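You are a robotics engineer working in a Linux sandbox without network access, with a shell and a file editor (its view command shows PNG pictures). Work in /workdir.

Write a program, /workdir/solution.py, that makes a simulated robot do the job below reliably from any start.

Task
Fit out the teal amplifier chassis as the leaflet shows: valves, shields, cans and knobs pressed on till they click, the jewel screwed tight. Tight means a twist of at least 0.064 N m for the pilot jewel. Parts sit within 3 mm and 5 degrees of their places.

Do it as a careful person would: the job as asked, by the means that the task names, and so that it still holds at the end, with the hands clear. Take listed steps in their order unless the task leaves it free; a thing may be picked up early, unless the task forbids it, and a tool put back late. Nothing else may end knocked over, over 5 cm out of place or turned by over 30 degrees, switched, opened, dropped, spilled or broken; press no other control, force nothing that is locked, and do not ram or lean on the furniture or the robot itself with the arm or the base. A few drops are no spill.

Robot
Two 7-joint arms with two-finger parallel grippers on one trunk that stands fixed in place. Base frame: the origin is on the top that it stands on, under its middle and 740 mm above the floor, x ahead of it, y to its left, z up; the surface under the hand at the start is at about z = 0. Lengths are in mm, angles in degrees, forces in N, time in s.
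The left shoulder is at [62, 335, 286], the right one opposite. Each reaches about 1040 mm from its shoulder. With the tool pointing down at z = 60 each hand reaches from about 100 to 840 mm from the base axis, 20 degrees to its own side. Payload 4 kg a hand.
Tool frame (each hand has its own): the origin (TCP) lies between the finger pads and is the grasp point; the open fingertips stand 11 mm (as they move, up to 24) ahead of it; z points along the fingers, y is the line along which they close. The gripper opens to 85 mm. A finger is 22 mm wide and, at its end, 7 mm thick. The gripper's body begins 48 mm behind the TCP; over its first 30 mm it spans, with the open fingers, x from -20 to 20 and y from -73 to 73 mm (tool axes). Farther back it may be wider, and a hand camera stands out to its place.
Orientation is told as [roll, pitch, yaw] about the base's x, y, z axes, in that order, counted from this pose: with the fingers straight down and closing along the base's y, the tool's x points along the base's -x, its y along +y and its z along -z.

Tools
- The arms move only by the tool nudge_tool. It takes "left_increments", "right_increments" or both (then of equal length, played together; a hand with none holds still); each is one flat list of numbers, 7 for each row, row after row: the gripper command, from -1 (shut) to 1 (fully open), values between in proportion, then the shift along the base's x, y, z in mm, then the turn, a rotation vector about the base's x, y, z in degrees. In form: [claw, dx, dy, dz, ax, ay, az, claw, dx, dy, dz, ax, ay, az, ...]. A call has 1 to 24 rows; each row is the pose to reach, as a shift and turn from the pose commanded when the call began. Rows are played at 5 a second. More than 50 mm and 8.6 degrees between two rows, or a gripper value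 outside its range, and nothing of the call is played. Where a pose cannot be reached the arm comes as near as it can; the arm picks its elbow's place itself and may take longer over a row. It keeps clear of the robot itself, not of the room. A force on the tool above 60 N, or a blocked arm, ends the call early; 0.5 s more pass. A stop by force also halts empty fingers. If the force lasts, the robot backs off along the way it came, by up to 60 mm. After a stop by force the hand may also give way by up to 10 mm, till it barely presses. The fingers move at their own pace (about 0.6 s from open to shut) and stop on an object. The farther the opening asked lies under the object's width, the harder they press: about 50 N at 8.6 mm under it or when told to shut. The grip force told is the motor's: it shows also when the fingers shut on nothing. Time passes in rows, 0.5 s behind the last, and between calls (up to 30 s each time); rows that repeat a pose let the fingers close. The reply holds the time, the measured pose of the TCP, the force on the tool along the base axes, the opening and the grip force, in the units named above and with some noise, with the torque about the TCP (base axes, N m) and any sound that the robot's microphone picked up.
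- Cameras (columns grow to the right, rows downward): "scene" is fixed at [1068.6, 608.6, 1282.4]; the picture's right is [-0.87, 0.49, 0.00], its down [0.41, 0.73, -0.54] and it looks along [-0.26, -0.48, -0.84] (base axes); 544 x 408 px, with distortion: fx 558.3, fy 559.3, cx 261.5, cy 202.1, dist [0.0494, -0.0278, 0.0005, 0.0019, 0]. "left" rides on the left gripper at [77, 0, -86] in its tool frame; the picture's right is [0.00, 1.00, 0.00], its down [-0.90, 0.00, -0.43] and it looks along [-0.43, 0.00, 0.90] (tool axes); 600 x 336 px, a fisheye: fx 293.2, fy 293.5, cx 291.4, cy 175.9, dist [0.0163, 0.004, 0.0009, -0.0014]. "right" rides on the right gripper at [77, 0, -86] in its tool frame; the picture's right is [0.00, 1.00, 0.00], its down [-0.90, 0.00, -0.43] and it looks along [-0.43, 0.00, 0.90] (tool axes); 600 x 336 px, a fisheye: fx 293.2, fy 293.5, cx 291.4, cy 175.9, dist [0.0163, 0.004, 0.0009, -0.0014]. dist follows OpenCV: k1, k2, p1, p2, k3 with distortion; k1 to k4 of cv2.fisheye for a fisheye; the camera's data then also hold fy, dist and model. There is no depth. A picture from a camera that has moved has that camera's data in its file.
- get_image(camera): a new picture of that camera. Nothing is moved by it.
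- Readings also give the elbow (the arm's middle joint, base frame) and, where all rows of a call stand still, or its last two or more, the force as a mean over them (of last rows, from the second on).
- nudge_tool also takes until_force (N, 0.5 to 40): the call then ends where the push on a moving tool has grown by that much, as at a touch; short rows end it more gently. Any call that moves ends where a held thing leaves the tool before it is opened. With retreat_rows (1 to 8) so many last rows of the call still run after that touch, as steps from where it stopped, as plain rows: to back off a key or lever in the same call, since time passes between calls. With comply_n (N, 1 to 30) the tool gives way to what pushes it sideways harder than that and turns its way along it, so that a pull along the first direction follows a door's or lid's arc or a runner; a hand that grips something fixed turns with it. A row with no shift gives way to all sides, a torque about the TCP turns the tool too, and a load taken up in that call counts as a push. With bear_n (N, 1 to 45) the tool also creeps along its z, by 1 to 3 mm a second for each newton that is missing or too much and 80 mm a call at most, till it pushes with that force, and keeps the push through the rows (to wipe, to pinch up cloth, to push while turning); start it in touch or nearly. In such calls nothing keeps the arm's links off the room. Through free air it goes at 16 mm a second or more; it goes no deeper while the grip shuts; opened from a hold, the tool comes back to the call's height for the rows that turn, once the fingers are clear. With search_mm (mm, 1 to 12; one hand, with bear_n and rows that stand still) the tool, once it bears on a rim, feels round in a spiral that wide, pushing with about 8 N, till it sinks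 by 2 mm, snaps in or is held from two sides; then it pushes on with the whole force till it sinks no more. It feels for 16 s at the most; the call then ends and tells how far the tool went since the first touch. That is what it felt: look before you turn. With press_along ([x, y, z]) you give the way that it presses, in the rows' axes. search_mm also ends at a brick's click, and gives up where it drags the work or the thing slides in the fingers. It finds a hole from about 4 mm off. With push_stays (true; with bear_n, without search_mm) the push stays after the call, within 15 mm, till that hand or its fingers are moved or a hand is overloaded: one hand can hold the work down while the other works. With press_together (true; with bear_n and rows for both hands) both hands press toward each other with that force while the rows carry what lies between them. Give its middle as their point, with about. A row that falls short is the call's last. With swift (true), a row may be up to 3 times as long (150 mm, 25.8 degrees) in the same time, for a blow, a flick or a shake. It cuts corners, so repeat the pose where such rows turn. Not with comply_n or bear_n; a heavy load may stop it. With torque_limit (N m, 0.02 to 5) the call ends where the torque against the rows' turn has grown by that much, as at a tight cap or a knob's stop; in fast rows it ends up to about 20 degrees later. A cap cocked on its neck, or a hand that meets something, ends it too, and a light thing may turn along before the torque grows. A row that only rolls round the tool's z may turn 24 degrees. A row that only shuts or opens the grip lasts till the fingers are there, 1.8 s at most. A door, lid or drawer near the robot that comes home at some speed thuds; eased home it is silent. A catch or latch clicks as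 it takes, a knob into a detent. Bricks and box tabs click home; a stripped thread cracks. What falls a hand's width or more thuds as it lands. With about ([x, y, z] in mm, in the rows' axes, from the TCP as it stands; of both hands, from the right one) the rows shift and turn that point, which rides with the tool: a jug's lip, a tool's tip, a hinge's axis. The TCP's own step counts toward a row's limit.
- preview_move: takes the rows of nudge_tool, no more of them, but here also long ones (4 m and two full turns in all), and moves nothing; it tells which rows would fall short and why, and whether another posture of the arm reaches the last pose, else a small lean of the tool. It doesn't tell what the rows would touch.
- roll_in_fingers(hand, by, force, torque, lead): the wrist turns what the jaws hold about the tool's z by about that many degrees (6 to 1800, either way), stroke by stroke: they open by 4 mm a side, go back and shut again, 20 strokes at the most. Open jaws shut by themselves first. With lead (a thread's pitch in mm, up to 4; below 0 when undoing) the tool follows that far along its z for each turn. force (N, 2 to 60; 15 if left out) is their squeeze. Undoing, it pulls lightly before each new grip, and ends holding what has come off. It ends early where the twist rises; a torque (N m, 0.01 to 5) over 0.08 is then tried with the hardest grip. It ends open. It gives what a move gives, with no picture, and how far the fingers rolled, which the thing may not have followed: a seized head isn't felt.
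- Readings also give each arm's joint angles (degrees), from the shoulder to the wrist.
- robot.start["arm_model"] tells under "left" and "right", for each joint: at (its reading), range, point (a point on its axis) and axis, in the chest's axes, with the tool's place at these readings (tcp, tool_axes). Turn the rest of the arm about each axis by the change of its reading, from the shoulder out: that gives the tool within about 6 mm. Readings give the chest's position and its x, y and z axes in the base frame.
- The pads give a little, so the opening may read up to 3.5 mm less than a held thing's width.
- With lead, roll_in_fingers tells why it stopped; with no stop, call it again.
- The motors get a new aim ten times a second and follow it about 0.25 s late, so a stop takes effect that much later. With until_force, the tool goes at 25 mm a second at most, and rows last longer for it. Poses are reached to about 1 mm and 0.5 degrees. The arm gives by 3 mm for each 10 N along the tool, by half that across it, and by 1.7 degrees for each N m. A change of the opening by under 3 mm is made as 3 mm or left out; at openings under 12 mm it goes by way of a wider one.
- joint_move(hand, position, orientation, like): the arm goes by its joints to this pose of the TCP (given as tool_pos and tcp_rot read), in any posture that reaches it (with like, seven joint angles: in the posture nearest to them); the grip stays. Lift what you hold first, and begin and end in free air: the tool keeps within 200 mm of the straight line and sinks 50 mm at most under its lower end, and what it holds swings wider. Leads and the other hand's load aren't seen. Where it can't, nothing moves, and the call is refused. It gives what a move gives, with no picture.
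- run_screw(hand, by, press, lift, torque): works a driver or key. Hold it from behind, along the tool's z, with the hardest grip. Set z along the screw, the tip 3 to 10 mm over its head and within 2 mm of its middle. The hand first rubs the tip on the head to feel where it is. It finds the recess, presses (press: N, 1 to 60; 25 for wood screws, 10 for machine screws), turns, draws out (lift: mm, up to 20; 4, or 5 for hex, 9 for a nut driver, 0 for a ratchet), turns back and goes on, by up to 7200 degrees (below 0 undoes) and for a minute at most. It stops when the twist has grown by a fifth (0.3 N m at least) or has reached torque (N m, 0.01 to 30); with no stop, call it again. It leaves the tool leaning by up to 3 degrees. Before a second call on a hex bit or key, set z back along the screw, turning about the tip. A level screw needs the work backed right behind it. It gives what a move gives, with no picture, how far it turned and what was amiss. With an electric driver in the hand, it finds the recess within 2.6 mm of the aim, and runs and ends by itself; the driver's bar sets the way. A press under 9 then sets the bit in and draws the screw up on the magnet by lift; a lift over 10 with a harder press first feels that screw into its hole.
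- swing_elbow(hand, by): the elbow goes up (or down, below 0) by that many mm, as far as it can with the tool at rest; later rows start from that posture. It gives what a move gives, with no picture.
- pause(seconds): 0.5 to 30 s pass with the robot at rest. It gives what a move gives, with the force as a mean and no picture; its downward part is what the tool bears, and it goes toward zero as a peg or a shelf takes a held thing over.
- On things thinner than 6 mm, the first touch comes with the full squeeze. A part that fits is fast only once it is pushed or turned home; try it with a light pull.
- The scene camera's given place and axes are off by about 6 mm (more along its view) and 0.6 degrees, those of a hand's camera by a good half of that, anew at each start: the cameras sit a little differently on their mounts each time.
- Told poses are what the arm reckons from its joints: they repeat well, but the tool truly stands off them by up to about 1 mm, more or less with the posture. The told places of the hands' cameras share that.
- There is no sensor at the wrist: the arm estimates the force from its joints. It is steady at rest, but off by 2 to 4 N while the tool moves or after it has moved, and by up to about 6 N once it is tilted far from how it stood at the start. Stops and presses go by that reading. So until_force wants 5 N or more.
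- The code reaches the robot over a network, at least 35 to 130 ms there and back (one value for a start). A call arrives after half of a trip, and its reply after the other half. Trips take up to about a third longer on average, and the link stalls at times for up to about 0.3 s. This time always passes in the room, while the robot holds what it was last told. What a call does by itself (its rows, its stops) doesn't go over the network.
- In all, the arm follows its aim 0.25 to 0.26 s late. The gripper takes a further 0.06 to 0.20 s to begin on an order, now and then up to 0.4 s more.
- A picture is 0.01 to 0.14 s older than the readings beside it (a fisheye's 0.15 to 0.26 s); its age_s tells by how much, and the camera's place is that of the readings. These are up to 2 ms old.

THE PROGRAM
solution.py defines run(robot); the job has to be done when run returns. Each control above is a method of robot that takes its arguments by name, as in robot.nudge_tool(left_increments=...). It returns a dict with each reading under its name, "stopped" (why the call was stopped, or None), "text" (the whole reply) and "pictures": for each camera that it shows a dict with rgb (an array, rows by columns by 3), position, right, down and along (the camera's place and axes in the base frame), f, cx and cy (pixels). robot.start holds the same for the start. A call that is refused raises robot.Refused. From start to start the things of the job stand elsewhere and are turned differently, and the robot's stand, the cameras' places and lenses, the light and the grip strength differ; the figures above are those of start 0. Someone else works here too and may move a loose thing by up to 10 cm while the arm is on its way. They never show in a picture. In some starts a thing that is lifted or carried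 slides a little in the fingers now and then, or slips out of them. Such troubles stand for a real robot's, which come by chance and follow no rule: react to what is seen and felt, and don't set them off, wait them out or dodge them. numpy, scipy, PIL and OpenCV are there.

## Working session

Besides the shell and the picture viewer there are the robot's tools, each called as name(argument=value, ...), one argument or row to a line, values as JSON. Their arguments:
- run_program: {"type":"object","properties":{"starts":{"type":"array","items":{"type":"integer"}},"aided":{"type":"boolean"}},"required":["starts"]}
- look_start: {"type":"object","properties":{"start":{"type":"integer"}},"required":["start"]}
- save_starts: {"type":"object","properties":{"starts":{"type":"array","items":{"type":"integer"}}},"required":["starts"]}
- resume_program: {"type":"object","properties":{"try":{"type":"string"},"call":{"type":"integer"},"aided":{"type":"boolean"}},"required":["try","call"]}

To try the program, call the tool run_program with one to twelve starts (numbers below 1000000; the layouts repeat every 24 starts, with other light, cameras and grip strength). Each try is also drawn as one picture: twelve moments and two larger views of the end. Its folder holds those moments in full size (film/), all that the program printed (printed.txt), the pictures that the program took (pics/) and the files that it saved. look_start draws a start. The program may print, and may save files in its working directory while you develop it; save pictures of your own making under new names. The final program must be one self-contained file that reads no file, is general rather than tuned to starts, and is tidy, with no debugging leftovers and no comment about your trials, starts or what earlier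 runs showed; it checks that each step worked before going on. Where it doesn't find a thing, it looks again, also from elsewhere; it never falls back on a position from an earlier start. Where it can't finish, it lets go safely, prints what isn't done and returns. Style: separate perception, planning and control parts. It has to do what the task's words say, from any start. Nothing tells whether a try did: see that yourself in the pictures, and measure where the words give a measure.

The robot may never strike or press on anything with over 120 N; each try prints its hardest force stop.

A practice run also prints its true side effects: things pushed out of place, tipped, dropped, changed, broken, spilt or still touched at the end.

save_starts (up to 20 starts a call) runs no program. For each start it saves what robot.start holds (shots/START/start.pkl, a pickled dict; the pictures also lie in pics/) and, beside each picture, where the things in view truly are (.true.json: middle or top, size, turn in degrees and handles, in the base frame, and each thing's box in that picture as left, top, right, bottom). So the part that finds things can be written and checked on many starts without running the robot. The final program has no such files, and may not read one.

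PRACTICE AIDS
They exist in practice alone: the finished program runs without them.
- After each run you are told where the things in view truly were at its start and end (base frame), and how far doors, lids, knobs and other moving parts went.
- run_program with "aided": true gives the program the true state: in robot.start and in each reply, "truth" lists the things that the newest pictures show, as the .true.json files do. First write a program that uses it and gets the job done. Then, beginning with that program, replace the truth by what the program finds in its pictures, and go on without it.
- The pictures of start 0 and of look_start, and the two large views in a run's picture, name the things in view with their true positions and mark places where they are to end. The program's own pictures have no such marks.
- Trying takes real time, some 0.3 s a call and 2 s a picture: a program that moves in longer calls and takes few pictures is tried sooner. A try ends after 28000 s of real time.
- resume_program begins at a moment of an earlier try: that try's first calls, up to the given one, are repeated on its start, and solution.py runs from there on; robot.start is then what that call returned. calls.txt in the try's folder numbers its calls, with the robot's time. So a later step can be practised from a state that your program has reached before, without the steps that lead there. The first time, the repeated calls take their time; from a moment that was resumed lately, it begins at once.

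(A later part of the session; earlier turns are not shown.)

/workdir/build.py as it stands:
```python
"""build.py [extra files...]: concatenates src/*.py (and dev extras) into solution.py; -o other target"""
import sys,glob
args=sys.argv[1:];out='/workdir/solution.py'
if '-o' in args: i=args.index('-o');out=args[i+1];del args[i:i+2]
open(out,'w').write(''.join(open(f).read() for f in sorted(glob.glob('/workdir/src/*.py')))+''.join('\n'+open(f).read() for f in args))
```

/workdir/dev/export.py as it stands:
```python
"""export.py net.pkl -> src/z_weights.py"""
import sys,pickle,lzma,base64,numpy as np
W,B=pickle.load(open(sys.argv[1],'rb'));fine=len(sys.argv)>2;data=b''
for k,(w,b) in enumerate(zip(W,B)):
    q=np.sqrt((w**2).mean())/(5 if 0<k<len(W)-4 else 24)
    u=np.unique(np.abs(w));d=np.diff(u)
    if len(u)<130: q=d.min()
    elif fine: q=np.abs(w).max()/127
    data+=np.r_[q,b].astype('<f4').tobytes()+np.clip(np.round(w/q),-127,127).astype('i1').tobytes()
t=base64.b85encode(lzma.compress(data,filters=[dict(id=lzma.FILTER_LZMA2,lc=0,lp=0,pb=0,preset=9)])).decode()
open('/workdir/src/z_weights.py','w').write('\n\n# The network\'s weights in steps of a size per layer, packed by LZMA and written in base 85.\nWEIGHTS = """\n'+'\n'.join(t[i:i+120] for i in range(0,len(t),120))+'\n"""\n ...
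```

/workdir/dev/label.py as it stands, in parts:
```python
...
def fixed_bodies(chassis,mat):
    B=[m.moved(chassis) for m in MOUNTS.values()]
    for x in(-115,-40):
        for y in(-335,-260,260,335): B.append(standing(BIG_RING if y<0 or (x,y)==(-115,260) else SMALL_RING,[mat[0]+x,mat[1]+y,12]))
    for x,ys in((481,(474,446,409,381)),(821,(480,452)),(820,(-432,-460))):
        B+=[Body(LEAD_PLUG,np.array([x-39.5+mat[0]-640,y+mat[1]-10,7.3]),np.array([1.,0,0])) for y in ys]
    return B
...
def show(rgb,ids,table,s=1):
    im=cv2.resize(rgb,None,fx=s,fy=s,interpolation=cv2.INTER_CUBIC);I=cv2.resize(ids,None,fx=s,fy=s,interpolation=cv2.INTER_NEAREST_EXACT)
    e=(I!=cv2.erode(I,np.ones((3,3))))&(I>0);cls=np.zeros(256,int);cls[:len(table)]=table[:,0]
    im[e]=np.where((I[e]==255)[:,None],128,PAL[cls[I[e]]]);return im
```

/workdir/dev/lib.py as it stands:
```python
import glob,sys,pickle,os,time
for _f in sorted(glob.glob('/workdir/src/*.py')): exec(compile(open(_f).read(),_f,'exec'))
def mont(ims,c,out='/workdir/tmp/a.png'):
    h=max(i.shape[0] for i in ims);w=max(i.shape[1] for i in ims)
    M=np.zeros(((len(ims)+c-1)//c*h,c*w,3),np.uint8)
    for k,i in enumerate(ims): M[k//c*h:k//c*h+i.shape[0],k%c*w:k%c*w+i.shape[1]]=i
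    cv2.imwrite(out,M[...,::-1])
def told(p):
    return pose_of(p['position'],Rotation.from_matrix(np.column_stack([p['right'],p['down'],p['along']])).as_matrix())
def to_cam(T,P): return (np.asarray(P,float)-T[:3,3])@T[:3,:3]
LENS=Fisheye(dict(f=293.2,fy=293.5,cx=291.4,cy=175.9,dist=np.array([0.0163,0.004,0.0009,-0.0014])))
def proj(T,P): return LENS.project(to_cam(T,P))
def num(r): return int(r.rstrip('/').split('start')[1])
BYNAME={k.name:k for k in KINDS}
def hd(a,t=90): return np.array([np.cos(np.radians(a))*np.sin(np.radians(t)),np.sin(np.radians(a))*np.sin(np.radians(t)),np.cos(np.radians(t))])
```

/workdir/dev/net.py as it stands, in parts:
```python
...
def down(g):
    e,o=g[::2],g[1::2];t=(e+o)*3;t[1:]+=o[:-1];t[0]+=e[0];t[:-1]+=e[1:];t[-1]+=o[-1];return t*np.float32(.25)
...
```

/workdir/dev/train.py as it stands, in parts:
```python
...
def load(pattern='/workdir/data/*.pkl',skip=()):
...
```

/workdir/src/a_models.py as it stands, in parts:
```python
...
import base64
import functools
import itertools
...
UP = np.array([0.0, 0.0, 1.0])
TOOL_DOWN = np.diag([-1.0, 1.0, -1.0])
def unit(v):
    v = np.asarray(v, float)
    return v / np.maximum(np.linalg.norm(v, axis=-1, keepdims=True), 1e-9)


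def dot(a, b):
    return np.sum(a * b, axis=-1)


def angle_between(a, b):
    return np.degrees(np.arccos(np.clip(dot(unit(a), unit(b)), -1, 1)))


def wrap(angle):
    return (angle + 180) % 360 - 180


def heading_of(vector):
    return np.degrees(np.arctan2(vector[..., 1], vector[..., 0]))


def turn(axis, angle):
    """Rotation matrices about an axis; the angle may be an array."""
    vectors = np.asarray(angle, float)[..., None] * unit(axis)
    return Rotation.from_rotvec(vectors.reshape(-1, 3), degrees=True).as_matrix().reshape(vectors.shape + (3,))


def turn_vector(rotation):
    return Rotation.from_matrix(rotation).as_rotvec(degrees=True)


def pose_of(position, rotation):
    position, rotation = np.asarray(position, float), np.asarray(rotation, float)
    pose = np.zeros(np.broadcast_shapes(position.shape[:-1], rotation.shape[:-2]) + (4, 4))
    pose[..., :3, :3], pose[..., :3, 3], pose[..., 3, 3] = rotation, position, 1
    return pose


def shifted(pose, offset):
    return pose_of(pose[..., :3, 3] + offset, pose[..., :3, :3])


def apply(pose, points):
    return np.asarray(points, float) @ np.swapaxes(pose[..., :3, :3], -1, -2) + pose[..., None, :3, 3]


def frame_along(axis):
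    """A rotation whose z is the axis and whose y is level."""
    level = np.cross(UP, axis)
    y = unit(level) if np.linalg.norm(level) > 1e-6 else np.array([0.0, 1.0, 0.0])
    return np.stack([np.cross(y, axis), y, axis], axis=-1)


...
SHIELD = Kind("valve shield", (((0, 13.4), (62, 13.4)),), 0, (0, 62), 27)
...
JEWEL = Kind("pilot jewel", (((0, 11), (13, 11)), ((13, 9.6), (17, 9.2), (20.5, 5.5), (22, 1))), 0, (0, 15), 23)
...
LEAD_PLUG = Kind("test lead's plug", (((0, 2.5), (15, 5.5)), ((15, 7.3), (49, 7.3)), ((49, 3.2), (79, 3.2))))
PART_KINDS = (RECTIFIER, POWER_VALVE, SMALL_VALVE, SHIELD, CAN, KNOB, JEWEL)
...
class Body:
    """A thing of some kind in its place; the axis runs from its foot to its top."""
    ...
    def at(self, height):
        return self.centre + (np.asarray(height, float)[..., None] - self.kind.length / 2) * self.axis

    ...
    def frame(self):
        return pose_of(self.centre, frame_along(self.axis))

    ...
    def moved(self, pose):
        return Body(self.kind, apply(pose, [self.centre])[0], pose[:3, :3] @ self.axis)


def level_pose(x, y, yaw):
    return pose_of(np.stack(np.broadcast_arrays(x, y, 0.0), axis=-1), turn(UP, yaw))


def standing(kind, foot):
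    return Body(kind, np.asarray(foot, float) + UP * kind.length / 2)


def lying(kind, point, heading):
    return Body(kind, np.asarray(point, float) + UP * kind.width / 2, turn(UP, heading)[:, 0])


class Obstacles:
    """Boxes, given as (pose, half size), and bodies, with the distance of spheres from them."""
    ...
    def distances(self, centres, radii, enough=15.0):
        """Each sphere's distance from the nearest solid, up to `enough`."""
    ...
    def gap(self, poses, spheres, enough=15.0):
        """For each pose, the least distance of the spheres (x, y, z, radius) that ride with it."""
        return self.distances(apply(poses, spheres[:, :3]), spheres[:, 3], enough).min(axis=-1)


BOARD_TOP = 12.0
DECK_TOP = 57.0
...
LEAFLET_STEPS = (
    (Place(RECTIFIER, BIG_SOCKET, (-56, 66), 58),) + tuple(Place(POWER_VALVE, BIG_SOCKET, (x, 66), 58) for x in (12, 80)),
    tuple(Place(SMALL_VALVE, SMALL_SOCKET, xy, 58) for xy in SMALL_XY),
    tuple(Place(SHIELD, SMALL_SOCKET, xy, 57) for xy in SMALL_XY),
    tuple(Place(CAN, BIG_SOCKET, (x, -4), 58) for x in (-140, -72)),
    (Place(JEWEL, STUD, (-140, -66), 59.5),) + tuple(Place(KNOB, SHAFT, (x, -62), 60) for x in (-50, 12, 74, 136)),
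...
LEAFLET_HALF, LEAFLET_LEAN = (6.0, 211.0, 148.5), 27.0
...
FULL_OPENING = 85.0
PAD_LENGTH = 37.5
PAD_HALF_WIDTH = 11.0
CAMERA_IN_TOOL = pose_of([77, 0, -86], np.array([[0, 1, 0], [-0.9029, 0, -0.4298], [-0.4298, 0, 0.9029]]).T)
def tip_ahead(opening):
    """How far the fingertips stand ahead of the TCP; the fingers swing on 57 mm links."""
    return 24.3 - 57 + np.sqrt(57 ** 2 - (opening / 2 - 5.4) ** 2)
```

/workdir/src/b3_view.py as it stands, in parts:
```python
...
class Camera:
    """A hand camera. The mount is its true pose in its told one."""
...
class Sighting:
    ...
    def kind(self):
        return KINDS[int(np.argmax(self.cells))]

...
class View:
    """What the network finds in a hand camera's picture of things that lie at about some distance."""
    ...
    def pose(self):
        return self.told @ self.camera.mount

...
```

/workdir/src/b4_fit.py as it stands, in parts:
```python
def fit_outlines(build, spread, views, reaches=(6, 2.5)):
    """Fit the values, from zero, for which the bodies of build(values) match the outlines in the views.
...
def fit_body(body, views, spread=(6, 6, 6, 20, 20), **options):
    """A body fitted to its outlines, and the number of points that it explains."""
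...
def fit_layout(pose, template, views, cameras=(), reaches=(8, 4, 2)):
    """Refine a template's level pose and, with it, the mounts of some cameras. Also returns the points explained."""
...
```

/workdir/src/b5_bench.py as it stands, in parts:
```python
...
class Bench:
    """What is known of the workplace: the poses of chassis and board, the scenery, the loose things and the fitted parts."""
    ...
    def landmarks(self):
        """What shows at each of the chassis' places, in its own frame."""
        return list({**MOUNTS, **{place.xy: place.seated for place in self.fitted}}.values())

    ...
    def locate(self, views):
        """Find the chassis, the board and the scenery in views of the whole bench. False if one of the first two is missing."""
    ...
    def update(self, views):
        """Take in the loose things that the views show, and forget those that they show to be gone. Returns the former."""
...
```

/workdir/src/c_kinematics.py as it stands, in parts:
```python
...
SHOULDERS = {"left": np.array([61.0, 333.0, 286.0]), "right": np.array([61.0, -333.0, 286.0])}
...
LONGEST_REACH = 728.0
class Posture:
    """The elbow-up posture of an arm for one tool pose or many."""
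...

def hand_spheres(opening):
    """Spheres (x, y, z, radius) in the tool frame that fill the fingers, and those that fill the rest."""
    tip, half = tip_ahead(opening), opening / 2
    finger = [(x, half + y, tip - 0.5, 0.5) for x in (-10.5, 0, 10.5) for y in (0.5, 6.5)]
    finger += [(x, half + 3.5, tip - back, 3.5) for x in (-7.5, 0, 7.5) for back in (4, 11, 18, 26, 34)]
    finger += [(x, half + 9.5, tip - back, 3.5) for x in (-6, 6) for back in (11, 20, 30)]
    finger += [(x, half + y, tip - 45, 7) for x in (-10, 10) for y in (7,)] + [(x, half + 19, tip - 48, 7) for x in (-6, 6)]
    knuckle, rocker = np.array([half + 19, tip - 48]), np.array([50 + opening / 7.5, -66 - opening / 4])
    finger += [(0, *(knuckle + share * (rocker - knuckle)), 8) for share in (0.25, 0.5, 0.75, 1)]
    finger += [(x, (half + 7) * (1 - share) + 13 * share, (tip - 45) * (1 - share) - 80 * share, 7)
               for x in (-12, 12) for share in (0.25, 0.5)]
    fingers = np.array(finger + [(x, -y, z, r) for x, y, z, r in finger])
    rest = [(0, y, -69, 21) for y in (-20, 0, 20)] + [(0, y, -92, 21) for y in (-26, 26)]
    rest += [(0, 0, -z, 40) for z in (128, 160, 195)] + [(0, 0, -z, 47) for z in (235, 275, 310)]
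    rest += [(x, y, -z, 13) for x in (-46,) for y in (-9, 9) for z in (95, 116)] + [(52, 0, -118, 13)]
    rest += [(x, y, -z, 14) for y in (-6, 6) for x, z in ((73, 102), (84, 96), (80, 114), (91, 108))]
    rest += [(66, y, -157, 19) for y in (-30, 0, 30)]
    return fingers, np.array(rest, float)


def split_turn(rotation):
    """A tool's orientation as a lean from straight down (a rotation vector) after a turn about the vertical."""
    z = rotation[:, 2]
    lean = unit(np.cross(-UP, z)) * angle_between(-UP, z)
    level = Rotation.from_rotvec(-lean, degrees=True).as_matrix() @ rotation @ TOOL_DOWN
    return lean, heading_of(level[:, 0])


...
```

```bash
cd /workdir && python3 - <<'E'
p='/workdir/src/c_kinematics.py';s=open(p).read()
a=s.index('def split_turn')
s=s[:a].rstrip()+'\n'
s=s.replace('''def hand_spheres(opening):
    """Spheres (x, y, z, radius) in the tool frame that fill the fingers, and those that fill the rest."""''','''def hand_spheres(opening, held=None):
    """Spheres (x, y, z, radius) in the tool frame that fill the fingers, the rest of the hand and what it holds."""''')
s=s.replace("    finger += [(x, half + y, tip - 45, 7) for x in (-10, 10) for y in (7,)] + [","    finger += [(x, half + 7, tip - 45, 7) for x in (-10, 10)] + [")
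s=s.replace("    fingers = np.array(finger + [(x, -y, z, r) for x, y, z, r in finger])\n","")
s=s.replace("[(x, y, -z, 13) for x in (-46,) for y in (-9, 9)","[(-46, y, -z, 13) for y in (-9, 9)")
s=s.replace('''    return fingers, np.array(rest, float)
''','''    spheres = finger + [(x, -y, z, r) for x, y, z, r in finger] + [(x, y, z, r + 4) for x, y, z, r in rest]
    if held:
        radius, length = held.kind.radius, held.kind.length
        spheres += [(*centre, radius) for centre in held.at(np.linspace(0.6 * radius, length - 0.6 * radius, 7))]
    return np.array(spheres)


def arm_gap(side, poses, spheres, obstacles, enough=15.0):
    """For each tool pose, the least distance of the hand's spheres and of the forearm from the obstacles."""
    posture = Posture(side, poses)
    forearm = posture.wrist[..., None, :] + np.arange(0.2, 0.9, 0.2)[:, None] * (posture.elbow - posture.wrist)[..., None, :]
    return np.minimum(obstacles.gap(poses, spheres, enough), obstacles.distances(forearm, 62, enough).min(axis=-1))
''')
open(p,'w').write(s)
E
cat > src/d1_routes.py <<'E'


def split_turn(rotation):
    """A tool's orientation as a lean from straight down (a rotation vector) after a turn about the vertical."""
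    z = rotation[:, 2]
    lean = unit(np.cross(-UP, z)) * angle_between(-UP, z)
    level = Rotation.from_rotvec(-lean, degrees=True).as_matrix() @ rotation @ TOOL_DOWN
    return lean, heading_of(level[:, 0])


def glide(start, goal, step=12.0, extra_turns=0):
    """Poses from start (left out) to goal in a straight line, with so many whole extra turns about the vertical."""
    (lean_a, yaw_a), (lean_b, yaw_b) = split_turn(start[:3, :3]), split_turn(goal[:3, :3])
    yaw = wrap(yaw_b - yaw_a) + 360 * extra_turns
    shift = goal[:3, 3] - start[:3, 3]
    count = int(np.ceil(max(np.linalg.norm(shift) / step, np.hypot(yaw, 1.15 * np.linalg.norm(lean_b - lean_a)) / 2.4, 1)))
    share = np.arange(1, count + 1) / count
    leans = Rotation.from_rotvec(lean_a + share[:, None] * (lean_b - lean_a), degrees=True).as_matrix()
    return pose_of(start[:3, 3] + share[:, None] * shift, leans @ turn(UP, yaw_a + share * yaw) @ TOOL_DOWN)


def within_reach(side, poses):
    """The poses, drawn level toward the shoulder as far as the arm's length needs it."""
    span = Posture(side, poses).wrist - SHOULDERS[side]
    level = span * (1 - UP)
    excess = np.linalg.norm(level, axis=-1) - np.sqrt(np.maximum(LONGEST_REACH ** 2 - span[..., 2] ** 2, 0))
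    return shifted(poses, -unit(level) * np.maximum(excess, 0)[..., None])


def twists_along(side, poses, twist):
    """The last joint's angle along a path that begins with it at `twist`."""
    return twist + np.cumsum(wrap(np.diff(Posture(side, poses).twist, prepend=twist)))


def legs_through(side, corners, twist):
    """Glides from corner to corner that turn the way round that the last joint allows, and that joint's angles."""
    legs, twists = [], [twist]
    for start, goal in itertools.pairwise(corners):
        turns = round(twists_along(side, glide(start, goal), twists[-1])[-1] / 360)
        legs.append(within_reach(side, glide(start, goal, extra_turns=turns)))
        twists.extend(twists_along(side, legs[-1], twists[-1]))
    return legs, np.array(twists)


def plan_route(side, start, goal, twist, spheres, obstacles):
    """Legs of a free way from start to goal, as low as may be: up, across and down. None if there is none."""
    ends = np.array([start, goal])
    needed = np.minimum(arm_gap(side, ends, spheres, obstacles) - 0.5, 12)
    lowest_ease = min(Posture(side, ends).ease.min(), 0) - 3
    for upright, rise in itertools.product((False, True), (0, 25, 50, 80, 120, 170, 230, 300)):
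        high = shifted(ends, UP * (ends[:, 2, 3].max() + rise - ends[:, 2, 3])[:, None])
        middle = [pose_of(pose[:3, 3], turn(UP, split_turn(pose[:3, :3])[1]) @ TOOL_DOWN) for pose in high] if upright else []
        legs, twists = legs_through(side, [start, high[0], *middle, high[1], goal], twist)
        path = np.concatenate(legs)
        if Posture(side, path).ease.min() < lowest_ease or abs(twists).max() > max(abs(twist), 170) + 2:
            continue
        away = np.linalg.norm(path[:, None, :3, 3] - ends[:, :3, 3], axis=-1)
        if np.all(arm_gap(side, path, spheres, obstacles) >= np.minimum((needed + np.maximum(away - 40, 0) / 8).min(axis=1), 12)):
            return legs
    return None


def camera_aimed(target, direction, distance, yaw):
    """The tool pose whose camera sees the target from a direction, at the middle of the picture's free part."""
    rotation = turn(UP, yaw) @ TOOL_DOWN
    sight = rotation @ CAMERA_IN_TOOL[:3, :3] @ unit([0, -0.12, 1])
    lean = unit(np.cross(sight, -direction)) * angle_between(sight, -direction)[..., None]
    rotation = Rotation.from_rotvec(lean, degrees=True).as_matrix() @ rotation
    return pose_of(target + np.asarray(distance)[..., None] * direction - rotation @ CAMERA_IN_TOOL[:3, 3], rotation)


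def plan_look(side, start, target, wanted, distance, spheres, obstacles, used=()):
    """A tool pose near `start` that shows the target from about the wanted direction, and not from a used one.

    Returns the pose, the direction and the camera's distance, or None.
    """
    azimuth, slant, yaw, stretch = np.array(list(itertools.product(range(0, 360, 20), (8, 22, 36, 48), range(0, 360, 30), (1, 1.25)))).T
    directions = turn(UP, azimuth) @ turn([0, 1, 0], slant) @ UP
    poses = camera_aimed(target, directions, distance * stretch, yaw)
    turning = np.linalg.norm(turn_vector(poses[:, :3, :3] @ start[:3, :3].T), axis=1)
    cost = angle_between(directions, wanted) + turning / 10 + 60 * (stretch - 1) + angle_between(poses[:, :3, 2], -UP) / 8
    for direction in used:
        cost += 3 * np.maximum(32 - angle_between(directions, direction), 0)
    order = np.argsort(cost)
    order = order[Posture(side, poses[order]).ease > 5]
    for batch in np.array_split(order, 8):
        ends = np.linspace(0.15, 0.9, 12)[:, None] * distance * directions[batch, None]
        free = (arm_gap(side, poses[batch], spheres, obstacles) > 13) & (obstacles.distances(target + ends, 0).min(axis=1) > -8)
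        if free.any():
            best = batch[np.argmax(free)]
            return poses[best], directions[best], distance * stretch[best]
    return None
E
cat > src/d2_grasps.py <<'E'


ROLLS = pose_of(np.zeros(3), turn(UP, np.arange(0, 360, 15)))
HOVER = 45.0
SLIM_MARGIN, WIDE_MARGIN = 6.0, 16.0


@functools.cache
def grips_of(kind):
    """Tool poses in a part's frame that hold it across its axis, and how firm and balanced each hold is."""
    lean, height, past = np.array(list(itertools.product(range(-165, 181, 15), np.linspace(*kind.hold, 7), (-1, 2, 5, 10)))).T
    rotations, tip = turn([0, 1, 0], lean) @ TOOL_DOWN, tip_ahead(kind.width)
    grips = pose_of(UP * (height - kind.length / 2)[:, None] - rotations[:, :, 2] * (tip - past)[:, None], rotations)
    heights = np.arange(*kind.hold) + 0.5 - kind.length / 2
    line = apply(np.linalg.inv(grips), heights[:, None] * UP)
    touched = (abs(line[..., 0]) < PAD_HALF_WIDTH - 1) & (line[..., 2] < tip - 1) & (line[..., 2] > tip - PAD_LENGTH)
    length = touched.sum(axis=1)
    offset = abs(touched @ heights) / np.maximum(length, 1)
    room = Obstacles(bodies=[Body(kind, np.zeros(3))]).gap(grips, hand_spheres(2 * kind.radius + SLIM_MARGIN))
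    usable = (length >= 7) & (room > 1.5)
    return grips[usable], (4 * np.minimum(length / min(20, len(heights) - 4), 1) - offset / 12)[usable]


def slim_opening(kind):
    return 2 * kind.radius + SLIM_MARGIN


def widest_opening(kind, pose, obstacles):
    """The widest useful opening for which the hand is about as clear as it can be."""
    openings = 2 * kind.radius + np.linspace(WIDE_MARGIN + 6, SLIM_MARGIN, 7)
    gaps = np.array([obstacles.gap(pose, hand_spheres(opening), 4) for opening in openings])
    return openings[np.argmax(gaps > gaps.max() - 0.8)]


class Holds:
    """How well each arm can hold a body in its place with each of some grips, and the tool poses for that."""

    def __init__(self, body, grips, obstacles, hover=HOVER, sides=tuple(SHOULDERS), least_gap=1.2):
        self.body, self.merit, self.poses = body, {}, {}
        poses = body.frame @ ROLLS[:, None] @ grips
        lean, slant = angle_between(poses[..., :3, 2], -UP), abs(poses[..., 2, 1])
        ease = {side: np.minimum(Posture(side, poses).ease, Posture(side, shifted(poses, UP * hover)).ease) for side in sides}
        left = (lean < 68) & (slant < 0.72) & (np.max(list(ease.values()), axis=0) > 0)
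        slim, gaps = hand_spheres(slim_opening(body.kind)), np.zeros((2,) + lean.shape)
        left[left] = obstacles.gap(poses[left], slim[slim[:, 3] < 1], 2) > least_gap
        gaps[0, left] = obstacles.gap(poses[left], slim, 4)
        left &= gaps[0] > least_gap
        wide = hand_spheres(2 * body.kind.radius + WIDE_MARGIN)
        gaps[1, left] = obstacles.gap(poses[left], wide[wide[:, 3] < 4], 4)
        for side in sides:
            able = left & (ease[side] > 0)
            able[able] = arm_gap(side, poses[able], wide[-1:], obstacles, 2) > least_gap
            merit = gaps[0] / 2.5 + np.maximum(gaps[1], 0) / 4 + np.minimum(ease[side], 15) / 8 - (lean / 45) ** 2 - 5 * slant
            merit[~able] = -np.inf
            self.merit[side], self.poses[side] = merit.max(axis=0), poses[merit.argmax(axis=0), np.arange(len(grips))]

    def link(self, other, bonus=0):
        """The best way to carry the body from this place to the other's: (merit, side, grip's number)."""
        totals = {side: merit + other.merit[side] + bonus for side, merit in self.merit.items()}
        return max((total.max(), side, int(total.argmax())) for side, total in totals.items())
E
cat > src/d3_planner.py <<'E'


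@dataclass
class Move:
    """One arm takes a part by a grasp and carries it to a goal: its seat on the chassis, or a stop on the board."""
    merit: float
    side: str
    part: Body
    grasp: np.ndarray
    goal: Body
    final: bool


def hover_for(place):
    """How high over its seat a part is clear of what it goes on."""
    return 66.0 if place.kind is SHIELD else 22.0


class Planner:
    """Chooses the next move. A part that cannot go straight to its seat is first stood up, or laid down another way."""

    GOOD_MERIT = 9.0
    COST_OF_STOP = 3.0

    def __init__(self, bench):
        self.bench = bench
        self.chance = np.random.default_rng(0)

    def free_spots(self, part, near, room, count):
        """Well spaced points on the board with some room round them: the roomy ones and those near a point first."""
        grid = apply(self.bench.board, [(x, y, BOARD_TOP) for x in range(-135, 136, 15) for y in range(-345, 346, 15)])
        free = self.bench.obstacles(part, floor=False).distances(grid + 6 * UP, 0, room + 35)
        cost = np.where(free > room, np.linalg.norm(grid - near, axis=1) / 8 - free, np.inf)
        spots = []
        while len(spots) < count and np.isfinite(cost.min()):
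            spots.append(grid[np.argmin(cost)])
            cost[np.linalg.norm(grid - spots[-1], axis=1) < 60] = np.inf
        return spots

    def upright_stops(self, part, near):
        return [standing(part.kind, spot) for spot in self.free_spots(part, near, part.kind.radius + 12, 8)]

    def lying_stops(self, part, near):
        """Places to lay a part, with its foot toward each of some headings."""
        spots = self.free_spots(part, near, part.kind.length / 2 + 10, 5)
        return [lying(part.kind, spot, heading) for spot in spots for heading in (180, 120, 240, 60, 300, 0)]

    def move_for(self, part, place, doubt=0.0):
        """The first move of the best chain that brings a part to a place, or None. Doubt varies the choice of grip."""
        obstacles, seat = self.bench.obstacles(part), self.bench.seat(place)
        grips, firmness = grips_of(part.kind)
        firmness = firmness + doubt * self.chance.standard_normal(len(grips))
        here = Holds(part, grips, obstacles)
        if max(merit.max() for merit in here.merit.values()) == -np.inf:
            return None
        targets = [Holds(seat, grips, obstacles, hover_for(place) + 10)]

        def move_to(target, cost):
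            merit, side, grip = here.link(target, firmness)
            return Move(merit - cost, side, part, here.poses[side][grip], target.body, cost == 0)

        best, near = move_to(targets[0], 0), (part.centre + seat.centre) / 2
        for tier, stops in enumerate((self.upright_stops, self.lying_stops), 1):
            if best.merit > self.GOOD_MERIT - (tier - 1) * 2 * self.COST_OF_STOP:
                break
            onward = list(targets)
            for stop in stops(part, near):
                there = Holds(stop, grips, obstacles)
                outlook = max(there.link(target, firmness)[0] for target in onward)
                if outlook > -np.inf:
                    targets.append(there)
                    cost = tier * self.COST_OF_STOP + max(self.GOOD_MERIT - outlook, 0)
                    best = max(best, move_to(there, cost), key=lambda move: move.merit)
                    if best.merit > self.GOOD_MERIT - tier * self.COST_OF_STOP:
                        break
        return best if best.merit > -np.inf else None
E
cat > tmp/t3.py <<'E'
import sys;sys.path.insert(0,'/workdir/dev')
from label import *
np.set_printoptions(suppress=True,precision=1,linewidth=180)
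S=pickle.load(open('tmp/scenes.pkl','rb'));L=pickle.load(open('tmp/leaflet.pkl','rb'));MS=pickle.load(open('tmp/matshift.pkl','rb'))
runs={num(r):r for r in glob.glob('runs/01[0-2]_*')}
def bench_of(n):
    b=Bench();b.chassis=pickle.load(open(runs[n]+'/cal.pkl','rb'))['chassis'];mat=np.add((640,10),MS[n]);b.board=level_pose(*mat,0)
    b.scenery=[(level_pose(*L[n][:3])@pose_of(np.zeros(3),turn([0,1,0],-27))@pose_of(UP*148.5,np.eye(3)),LEAFLET_HALF),(pose_of([285+MS[n][0],-415+MS[n][1],60],np.eye(3)),(125,105,90))]
    b.loose=[Body(BYNAME[k],np.array(p,float),a) for k,p,a,_ in S[n]]+[q for q in fixed_bodies(b.chassis,mat) if q.kind is LEAD_PLUG]
    return b
if __name__=='__main__':
  print([len(grips_of(k)[0]) for k in PART_KINDS])
  for n in map(int,sys.argv[1:]):
    b=bench_of(n);P=Planner(b);t=time.time();out=[]
    for step in LEAFLET_STEPS:
        for place in step:
            s=place.kind.name.split()[0][:3]+':'
            for it in range(5):
                ms=[m for m in (P.move_for(p,place) for p in b.loose if p.kind is place.kind) if m]
                if not ms:
                    s+='FAIL'+str([(p.centre.round().tolist(),int(p.tilt)) for p in b.loose if p.kind is place.kind]);b.loose.remove([p for p in b.loose if p.kind is place.kind][0]);break
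                m=max(ms,key=lambda m:m.merit);b.loose.remove(m.part)
                g=np.linalg.inv(m.part.frame)@m.grasp
                s+=f"{m.side[0]}{int(angle_between(m.grasp[:3,2],-UP)+.5)}/{int(angle_between(g[:3,2],-UP)+.5)}({m.merit:.0f}){'' if m.final else 'U' if m.goal.tilt<1 else 'L'}"
                if m.final: break
                b.loose.append(m.goal)
            b.fitted.append(place);out.append(s)
    print(n,int(time.time()-t),' '.join(out),flush=True)
E
python3 tmp/t3.py 0 1 2
```

```text
[536, 498, 558, 548, 553, 504, 480]
0 11 rec:r15/90(5)Ll60/30(11) pow:l31/60(10) pow:r33/60(10) sma:r45/45(8) sma:l1/90(6)Lr60/30(8) sma:l30/60(4)Ul15/15(13) val:l30/60(10) val:r30/60(7) val:l30/60(6)Ul15/15(13) cap:r31/60(10) cap:r34/60(6) pil:r0/0(13) con:r0/0(13) con:l0/0(13) con:r5/45(11) con:l48/45(7)
1 12 rec:r61/30(11) pow:l31/60(10) pow:l31/60(8) sma:l30/60(9) sma:l1/90(7)Lr30/60(9) sma:l30/60(6) val:l45/45(8) val:l30/60(7) val:l30/60(6) cap:r8/105(6)Ll60/30(11) cap:r10/120(4)Lr45/45(11) pil:r15/15(10) con:r0/0(13) con:r0/0(13) con:r0/0(13) con:l0/0(12)
2 11 rec:r34/60(4) pow:l46/45(11) pow:r14/105(6)Ll30/60(11) sma:l45/45(8) sma:l45/45(9) sma:FAIL[([675.0, 452.0, 10.0], 90)] val:l30/60(8) val:r15/105(4)Ll30/60(11) val:l15/105(3)Ll30/60(11) cap:l34/60(6) cap:r15/90(3)Ll60/30(10) pil:l30/30(10) con:l15/15(12) con:l0/0(13) con:r15/15(12) con:r48/45(8)
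```

```bash
cd /workdir && cat >> src/b4_fit.py <<'E'


def centred_in_hand(body, tool):
    """A body in the tool's frame, once the closing fingers have drawn it to their middle."""
    local = body.moved(np.linalg.inv(tool))
    return Body(body.kind, local.centre * [1, 0, 1], unit(local.axis * [1, 0, 1]))


def find_held(expected, view, tool):
    """The part between the fingers in the tool's frame, where it may have slid or swung; None if it doesn't show."""
    pivot, across = expected.centre - expected.axis * (expected.axis @ (expected.centre - [0, 0, 12])), np.cross([0, 1, 0], expected.axis)

    def build(values):
        swing = turn([0, 1, 0], values[2])
        centre = pivot + swing @ (expected.centre - pivot) + values[0] * expected.axis + values[1] * across
        return [Body(expected.kind, centre + [0, values[3], 0], swing @ expected.axis).moved(tool)]

    values, explained = fit_outlines(build, np.array([1.0, 0.4, 1.0, 0.3]), [view], (8, 4, 2))
    held = build(values)[0].moved(np.linalg.inv(tool))
    return Body(held.kind, held.centre * [1, 0, 1], held.axis, evidence=explained) if explained > 15 else None
E
cat > src/e_control.py <<'E'


# ======================================================================================
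# Control
# ======================================================================================

class Setback(Exception):
    """A step that did not go as planned."""


class Arm:
    """One arm with its gripper and its camera. `held` is the part in its fingers, in the tool's frame."""

    TOUCH = 7.0

    def __init__(self, robot, side):
        self.robot, self.side, self.reply = robot, side, robot.start
        self.camera = Camera()
        self.opening, self.held = FULL_OPENING, None

    def reading(self, name):
        return self.reply[f"{self.side}_{name}"]

    @property
    def pose(self):
        rotation = Rotation.from_euler("xyz", self.reading("tcp_rot"), degrees=True).as_matrix() @ TOOL_DOWN
        return pose_of(self.reading("tool_pos"), rotation)

    @property
    def twist(self):
        """The last joint's angle, counted about the tool's z."""
        model = self.robot.start["arm_model"][self.side]
        sense = np.sign(np.dot(model["axis"][6], model["tool_axes"][2]))
        return sense * self.reading("joint angles")[6]

    @property
    def spheres(self):
        return hand_spheres(max(self.reading("width"), self.opening), self.held)

    def heard(self, sound):
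        return any(line.startswith("heard") and sound in line for line in self.reply["text"].splitlines())

    def is_at(self, goal, distance=2.0, angle=1.5):
        offset = np.linalg.inv(goal) @ self.pose
        return np.linalg.norm(offset[:3, 3]) < distance and np.linalg.norm(turn_vector(offset[:3, :3])) < angle

    def view(self, distance):
        picture = self.robot.get_image(camera=self.side)["pictures"][self.side]
        return View(picture, self.camera, self.reading("width"), distance)

    def play(self, poses, **options):
        """Play poses as rows. False if the robot stopped before their end."""
        for first in range(0, len(poses), 24):
            chunk, here = np.asarray(poses[first:first + 24]), self.pose
            rows = np.column_stack([np.full(len(chunk), 2 * self.opening / FULL_OPENING - 1), chunk[:, :3, 3] - here[:3, 3],
                                    turn_vector(chunk[:, :3, :3] @ here[:3, :3].T)])
            self.reply = self.robot.nudge_tool(**{f"{self.side}_increments": rows.ravel().tolist()}, **options)
            if self.reply["stopped"] or not self.is_at(chunk[-1], 10, 1.3) and first + 24 < len(poses):
                return False
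        return True

    def follow(self, legs):
        """Go briskly along legs of a route, with a short rest at each corner."""
        return self.play([pose for leg in legs for pose in [*leg[::-3][::-1], leg[-1]]])

    def rise(self, height):
        return self.follow([within_reach(self.side, glide(self.pose, shifted(self.pose, UP * height), 6))])

    def feel_to(self, goal, step=4.0):
        """Go straight to a pose but stop at a touch. Returns how far short of it the tool is."""
        self.play(glide(self.pose, goal, step), until_force=self.TOUCH)
        return np.linalg.norm(self.pose[:3, 3] - goal[:3, 3])

    def set_opening(self, opening):
        self.opening = float(opening)
        self.play([self.pose] * 2)

    def holds(self, kind):
        return kind.width - 6 < self.reading("width") < 2 * kind.radius + 3

    def bear_down(self, force, **options):
        self.play([self.pose] * 5, bear_n=force, press_along=[0, 0, -1], **options)

    def roll(self, angle, torque, lead):
        """Turn what lies between the fingers. True once the twist has risen to the torque."""
        self.reply = self.robot.roll_in_fingers(hand=self.side, by=angle, force=20, torque=torque, lead=lead)
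        self.opening = self.reading("width")
        return "torque asked" in (self.reply["stopped"] or "")
E
cat > src/f_job.py <<'E'


# ======================================================================================
# The job
# ======================================================================================

ABOVE_EVERYTHING = Obstacles([(pose_of((0, 0, 268), np.eye(3)), (2000, 2000, 4))])
SURVEY_DISTANCE, CLOSE_DISTANCE, HAND_DISTANCE = 385.0, 195.0, 135.0
TRIES_PER_PLACE = 8


class Job:
    def __init__(self, robot):
        self.arms = {side: Arm(robot, side) for side in SHOULDERS}
        self.bench = Bench()
        self.planner = Planner(self.bench)
        self.inspected = []

    # Getting about and looking

    def travel(self, arm, goal, obstacles):
        for _ in range(3):
            legs = plan_route(arm.side, arm.pose, goal, arm.twist, arm.spheres, obstacles)
            if legs is None:
                raise Setback("no free way")
            arm.follow(legs)
            if arm.held and not arm.holds(arm.held.kind):
                raise Setback("the part slipped out")
            if arm.is_at(goal):
                return
        raise Setback("the arm fell short")

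    def park(self, arm, obstacles):
        outward = np.sign(SHOULDERS[arm.side][1])
        goal = pose_of((330, 520 * outward, 380), turn(UP, 180) @ TOOL_DOWN)
        if not arm.is_at(goal, 30, 180):
            self.travel(arm, goal, obstacles)

    def take_turn(self, side, obstacles):
        """The arm of one side, with the other out of its way."""
        for other in self.arms.values():
            if other.side != side:
                self.park(other, obstacles)
        return self.arms[side]

    def look(self, arm, wishes, distance, obstacles, spread=False):
        """Views for wishes of (target, direction to see it from, tool pose to stay near or None)."""
        views, used = [], []
        for target, direction, like in wishes:
            like = arm.pose if like is None else like
            plan = plan_look(arm.side, like, target, direction, distance, arm.spheres, obstacles, used if spread else ())
            if plan:
                with contextlib.suppress(Setback):
                    self.travel(arm, plan[0], obstacles)
                    views.append(arm.view(plan[2]))
                    used.append(plan[1])
        return views

    def survey(self, obstacles):
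        """Views of the whole bench from high above, each arm taking its own side."""
        views = []
        for side in SHOULDERS:
            arm, outward = self.take_turn(side, obstacles), np.sign(SHOULDERS[side][1])
            arm.set_opening(FULL_OPENING)
            across = np.array([60, 240, 420]) * outward
            targets = [np.array([x, y, 0]) for row, x in enumerate((770, 600, 430, 260)) for y in across[::(-1) ** (row + 1)]]
            like = pose_of(np.zeros(3), turn(UP, 180) @ TOOL_DOWN)
            views += self.look(arm, [(target, UP, like) for target in targets], SURVEY_DISTANCE, obstacles)
        return views

    def calibrate(self):
        """Close views of the chassis from all round, which tell its pose and how the cameras sit on the hands."""
        views, obstacles = [], self.bench.obstacles()
        for side in reversed(SHOULDERS):
            wishes = [(apply(self.bench.chassis, [(x, 10, DECK_TOP)])[0], turn(UP, 2 * yaw) @ unit([0.5, 0, 1]),
                       pose_of(np.zeros(3), turn(UP, yaw) @ TOOL_DOWN))
                      for x, yaw in zip((-80, 60, -30, 90, -80, 30), range(55, 306, 50))]
            views += self.look(self.take_turn(side, obstacles), wishes, CLOSE_DISTANCE, obstacles)
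        cameras = [arm.camera for arm in self.arms.values()]
        self.bench.chassis = fit_layout(self.bench.chassis, self.bench.landmarks(), views, cameras, (12, 6, 3, 1.5))[0]
        return views

    def get_to_know_bench(self):
        views = self.survey(ABOVE_EVERYTHING)
        if not self.bench.locate(views):
            raise Setback("the chassis is not in sight")
        self.bench.update(views)
        close_views = self.calibrate()
        chassis, self.bench.loose = self.bench.chassis, []
        self.bench.locate(views)
        self.bench.chassis = chassis
        self.bench.update(views + close_views)

    def inspect(self, side, part):
        """Look closely at a part from three sides, two of them toward its ends."""
        obstacles = self.bench.obstacles()
        arm = self.take_turn(side, obstacles)
        level = frame_along(part.axis)[:, 1]
        lengthwise = np.cross(level, UP)
        slant = 1.1 if part.kind is SHIELD and part.tilt > 45 else 0.55
        directions = [unit(UP + slant * lengthwise), unit(UP + 0.3 * level), unit(UP - slant * lengthwise)]
        views = self.look(arm, [(part.centre, direction, None) for direction in directions], CLOSE_DISTANCE, obstacles, True)
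        self.inspected += [body for body in self.bench.update(views) if np.linalg.norm(body.centre - part.centre) < 50]

    # Handling parts

    def check_held(self, arm):
        """Look at how the part sits in the fingers."""
        view = arm.view(HAND_DISTANCE)
        if not arm.holds(arm.held.kind):
            raise Setback("the part slipped out")
        arm.held = find_held(arm.held, view, arm.pose) or arm.held
        return view

    def pick(self, move):
        part, obstacles = move.part, self.bench.obstacles(move.part)
        arm = self.take_turn(move.side, self.bench.obstacles())
        self.travel(arm, shifted(move.grasp, UP * HOVER), self.bench.obstacles())
        arm.set_opening(widest_opening(part.kind, move.grasp, obstacles))
        view = arm.view(HAND_DISTANCE + HOVER)
        seen, explained = fit_body(part, [view], (0.5, 0.5, 0.1, 0.3, 0.6))
        if explained < 12 or np.linalg.norm(seen.centre - part.centre) > 3.5:
            raise Setback("the part is not where it was")
        if arm.feel_to(move.grasp) > 3:
            raise Setback("something is in the fingers' way")
        arm.set_opening(0)
        if not arm.holds(part.kind):
            raise Setback("the fingers missed the part")
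        arm.held = centred_in_hand(part, arm.pose)
        self.bench.loose.remove(part)
        arm.rise(HOVER)
        self.check_held(arm)
        return arm

    def carry_over(self, arm, goal, hover):
        """Bring the held part to a height over a goal, in the goal's attitude."""
        obstacles = self.bench.obstacles()
        holds = Holds(goal, np.linalg.inv(arm.held.frame)[None], obstacles, hover, (arm.side,), -1.0)
        if holds.merit[arm.side][0] == -np.inf:
            raise Setback("the part cannot be set down there from this grip")
        self.travel(arm, shifted(holds.poses[arm.side][0], UP * hover), obstacles)

    def let_go(self, arm):
        part = arm.held.moved(arm.pose)
        arm.set_opening(widest_opening(part.kind, arm.pose, self.bench.obstacles()))
        arm.held = None
        arm.rise(HOVER)
        return part

    def set_down(self, arm, goal):
        self.carry_over(arm, goal, 20)
        self.check_held(arm)
        target = tool_for(arm.held, goal, arm.pose)
        arm.follow([glide(arm.pose, shifted(target, UP * 8))])
        arm.feel_to(shifted(target, UP * -2), 1.5)
        part = self.let_go(arm)
        self.bench.loose.append(Body(goal.kind, part.centre, goal.axis, 1.0))

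    def line_up(self, arm, place):
        """Bring the held part over its place and lower it till it touches."""
        self.carry_over(arm, self.bench.seat(place), hover_for(place))
        view = self.check_held(arm)
        target = tool_for(arm.held, self.bench.seat(place), arm.pose)
        arm.follow([glide(arm.pose, shifted(target, UP * (hover_for(place) - 4)))])
        arm.feel_to(target, 2.5)

    def press_on(self, arm, place):
        arm.bear_down(35, search_mm=4)
        if not arm.heard("snap"):
            arm.bear_down(45)
        if not arm.heard("snap"):
            arm.rise(hover_for(place))
            raise Setback("the part did not click")
        self.let_go(arm)

    def screw_on(self, arm, place):
        arm.bear_down(10, search_mm=4)
        arm.held = None
        for _ in range(12):
            if arm.roll(180, 0.08, 1.25):
                arm.rise(HOVER)
                return
        raise Setback("the jewel did not come tight")

    def recover(self):
        """After a setback: put down what is still held, and free the hands."""
        for arm in self.arms.values():
            if arm.held and arm.holds(arm.held.kind):
                part = arm.held.moved(arm.pose)
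                for stop in self.planner.upright_stops(part, part.centre) + self.planner.lying_stops(part, part.centre):
                    with contextlib.suppress(Setback):
                        self.set_down(arm, stop)
                        break
            elif arm.pose[2, 3] < 200:
                arm.held = None
                arm.set_opening(max(arm.reading("width") + 8, 30))
                arm.rise(HOVER)
        self.inspected = []

    # The leaflet's steps

    def fill(self, place):
        """Fit the right part at a place, by as many moves as it takes."""
        setbacks = 0
        for _ in range(5 * TRIES_PER_PLACE):
            parts = [part for part in self.bench.loose if part.kind is place.kind]
            moves = [move for part in parts if (move := self.planner.move_for(part, place, 0.5 * setbacks))]
            try:
                if not moves:
                    self.bench.update(self.survey(self.bench.obstacles()))
                    raise Setback("no part is at hand")
                move = max(moves, key=lambda move: move.merit + 3 * (move.part in self.inspected))
                if move.part not in self.inspected:
                    self.inspect(move.side, move.part)
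                    continue
                self.inspected = []
                arm = self.pick(move)
                if not move.final:
                    self.set_down(arm, move.goal)
                    continue
                self.line_up(arm, place)
                (self.screw_on if place.kind is JEWEL else self.press_on)(arm, place)
                self.bench.fitted.append(place)
                return True
            except Setback as setback:
                print(f"{place.kind.name}: {setback}")
                self.recover()
                setbacks += 1
                if setbacks >= TRIES_PER_PLACE:
                    break
        return False

    def work(self):
        self.get_to_know_bench()
        for step in LEAFLET_STEPS:
            if not all([self.fill(place) for place in step]):
                break
        for arm in self.arms.values():
            self.park(arm, self.bench.obstacles())


def run(robot):
    job = Job(robot)
    job.work()
    missing = [place.kind.name for step in LEAFLET_STEPS for place in step if place not in job.bench.fitted]
    print("Not fitted: " + ", ".join(missing) if missing else "All parts are fitted.")
E
cat >> src/d2_grasps.py <<'E'


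def tool_for(held, goal, tool):
    """The tool pose, turned as little as may be from the present one, that brings a held body to a goal."""
    axis = tool[:3, :3] @ held.axis
    rotation = turn(np.cross(axis, goal.axis), angle_between(axis, goal.axis)) @ tool[:3, :3]
    return pose_of(goal.centre - rotation @ held.centre, rotation)
E
sed -i 's/^import functools/import contextlib\nimport functools/' src/a_models.py
cat > dev/wrap.py <<'E'
# ---- dev recorder ----
import pickle,traceback,inspect,time as _time
_run=run;LOG=[];PICS=[];CTX={}
def _r(v,n=1): return np.round(np.asarray(v,float),n).tolist()
def _stack(): return '>'.join(f.function for f in inspect.stack(0)[::-1] if f.function in Job.__dict__ and f.function not in('work','fill'))
class Rec:
    def __init__(s,robot): s.r=robot;s.start=robot.start;s.Refused=robot.Refused;s.n=0;s.last=robot.start
    def __getattr__(s,name):
        def f(**k):
            r=getattr(s.r,name)(**k);s.n+=1;side=k.get('camera') or k.get('hand') or ('left' if 'left_increments' in k else 'right')
            e=dict(n=s.n,name=name,side=side,stack=_stack(),k=k,r={a:b for a,b in r.items() if a!='pictures'})
            job=CTX['job'];arm=job.arms[side]
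            if name=='get_image':
                p=dict(r['pictures'][side]);p['jpg']=cv2.imencode('.jpg',p.pop('rgb')[...,::-1],[cv2.IMWRITE_JPEG_QUALITY,97,cv2.IMWRITE_JPEG_SAMPLING_FACTOR,cv2.IMWRITE_JPEG_SAMPLING_FACTOR_444])[1]
                b=lambda q:(q.kind.name,q.centre,q.axis,q.sureness,q.evidence)
                e.update(pic=p,tool=arm.pose,width=arm.reading('width'),mount=arm.camera.mount,held=b(arm.held) if arm.held else None,loose=[b(q) for q in job.bench.loose],chassis=job.bench.chassis,board=job.bench.board,scenery=job.bench.scenery,fitted=[(q.kind.name,q.xy) for q in job.bench.fitted])
            else: s.last=r
            LOG.append(e);return r
        return f
def say(*a): print(f"[{CTX['rec'].n} t{CTX['rec'].last['time']:.0f}]",*a)
def _truth(kind,centre):
    for e in LOG[::-1][:1]:
        c=[t for t in e['r'].get('truth',[]) if t['name']==kind.name]
        if c: return min(c,key=lambda t:np.linalg.norm(t['centre']-centre))
def _wrap(cls,name,before=None,after=None):
    g=getattr(cls,name)
    def f(self,*a,**k):
        st=before(self,*a,**k) if before else None
        r=g(self,*a,**k)
        if after: after(self,r,st,*a,**k)
        return r
    setattr(cls,name,f)
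def _err(b):
    t=_truth(b.kind,b.centre)
    return f"err {_r(b.centre-t['centre'])} tilt {b.tilt:.0f}/{t['tilt']}" if t else ''
def _pick(s,m):
    g=np.linalg.inv(m.part.frame)@m.grasp
    say('PICK',m.side,m.part.kind.name,_r(m.part.centre,0),_err(m.part),f"sure {m.part.sureness:.1f} lean {angle_between(m.grasp[:3,2],-UP):.0f} grip {angle_between(g[:3,2],-UP):.0f} merit {m.merit:.1f} ->",'SEAT' if m.final else ('UP' if m.goal.tilt<1 else 'LIE',_r(m.goal.centre,0)))
_wrap(Job,'pick',_pick)
def _held(s,r,old,arm):
    h=arm.held;say('  held w',arm.reading('width'),'moved',_r(h.centre-old.centre),f"{angle_between(h.axis,old.axis):.1f} ev {h.evidence} | prior",_err(old.moved(arm.pose)),'| fit',_err(h.moved(arm.pose)))
_wrap(Job,'check_held',lambda s,arm:arm.held,_held)
def _foot(arm): return _r(apply(np.linalg.inv(CTX['job'].bench.chassis),[arm.held.moved(arm.pose).at(0)])[0]) if arm.held else None
def _extra(arm): return [l for l in arm.reply['text'].splitlines() if l.startswith('heard') or 'first touch' in l or 'rolled' in l],(arm.reply['stopped'] or '')[:110]
_wrap(Job,'line_up',None,lambda s,r,st,arm,place:say('  touch foot',_foot(arm),'seat',place.xy,place.seat))
_wrap(Arm,'bear_down',None,lambda s,r,st,f,**k:say('  bear',f,k,'foot',_foot(s),_r(s.reading('force')),*_extra(s)))
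_wrap(Arm,'roll',None,lambda s,r,st,*a,**k:say('  roll',_r(s.pose[:3,3]),*_extra(s)))
_wrap(Job,'recover',lambda s:say('  RECOVER',[(a.side,a.reply['stopped']) for a in s.arms.values() if a.reply['stopped']]))
_wrap(Job,'get_to_know_bench',None,lambda s,r,st:say('chassis',_r(s.bench.chassis[:2,3]),_r(heading_of(s.bench.chassis[:3,0])),len(s.bench.scenery),sorted(b.kind.name.split()[0][:3] for b in s.bench.loose)))
_wrap(Job,'__init__',None,lambda s,r,st,*a:CTX.update(job=s))
def run(robot):
    CTX['rec']=Rec(robot);t=_time.process_time()
    try: _run(CTX['rec'])
    except BaseException: print(traceback.format_exc())
    print('cpu',round(_time.process_time()-t),'calls',len(LOG),'pics',sum('pic' in e for e in LOG))
    pickle.dump(dict(log=LOG,start={k:v for k,v in robot.start.items() if k!='pictures'}),open('log.pkl','wb'))
E
cat > tmp/few.py <<'E'
TRIES_PER_PLACE=2
E
cp nets/n4.pkl nets/n4a.pkl && python3 dev/export.py nets/n4a.pkl fine; python3 build.py dev/wrap.py tmp/few.py; tail -1 nets/n4.log; python3 -c "import solution"
```

```text
116130
3000 1093 ce 0.4662 off 5.14 axis 0.535
```

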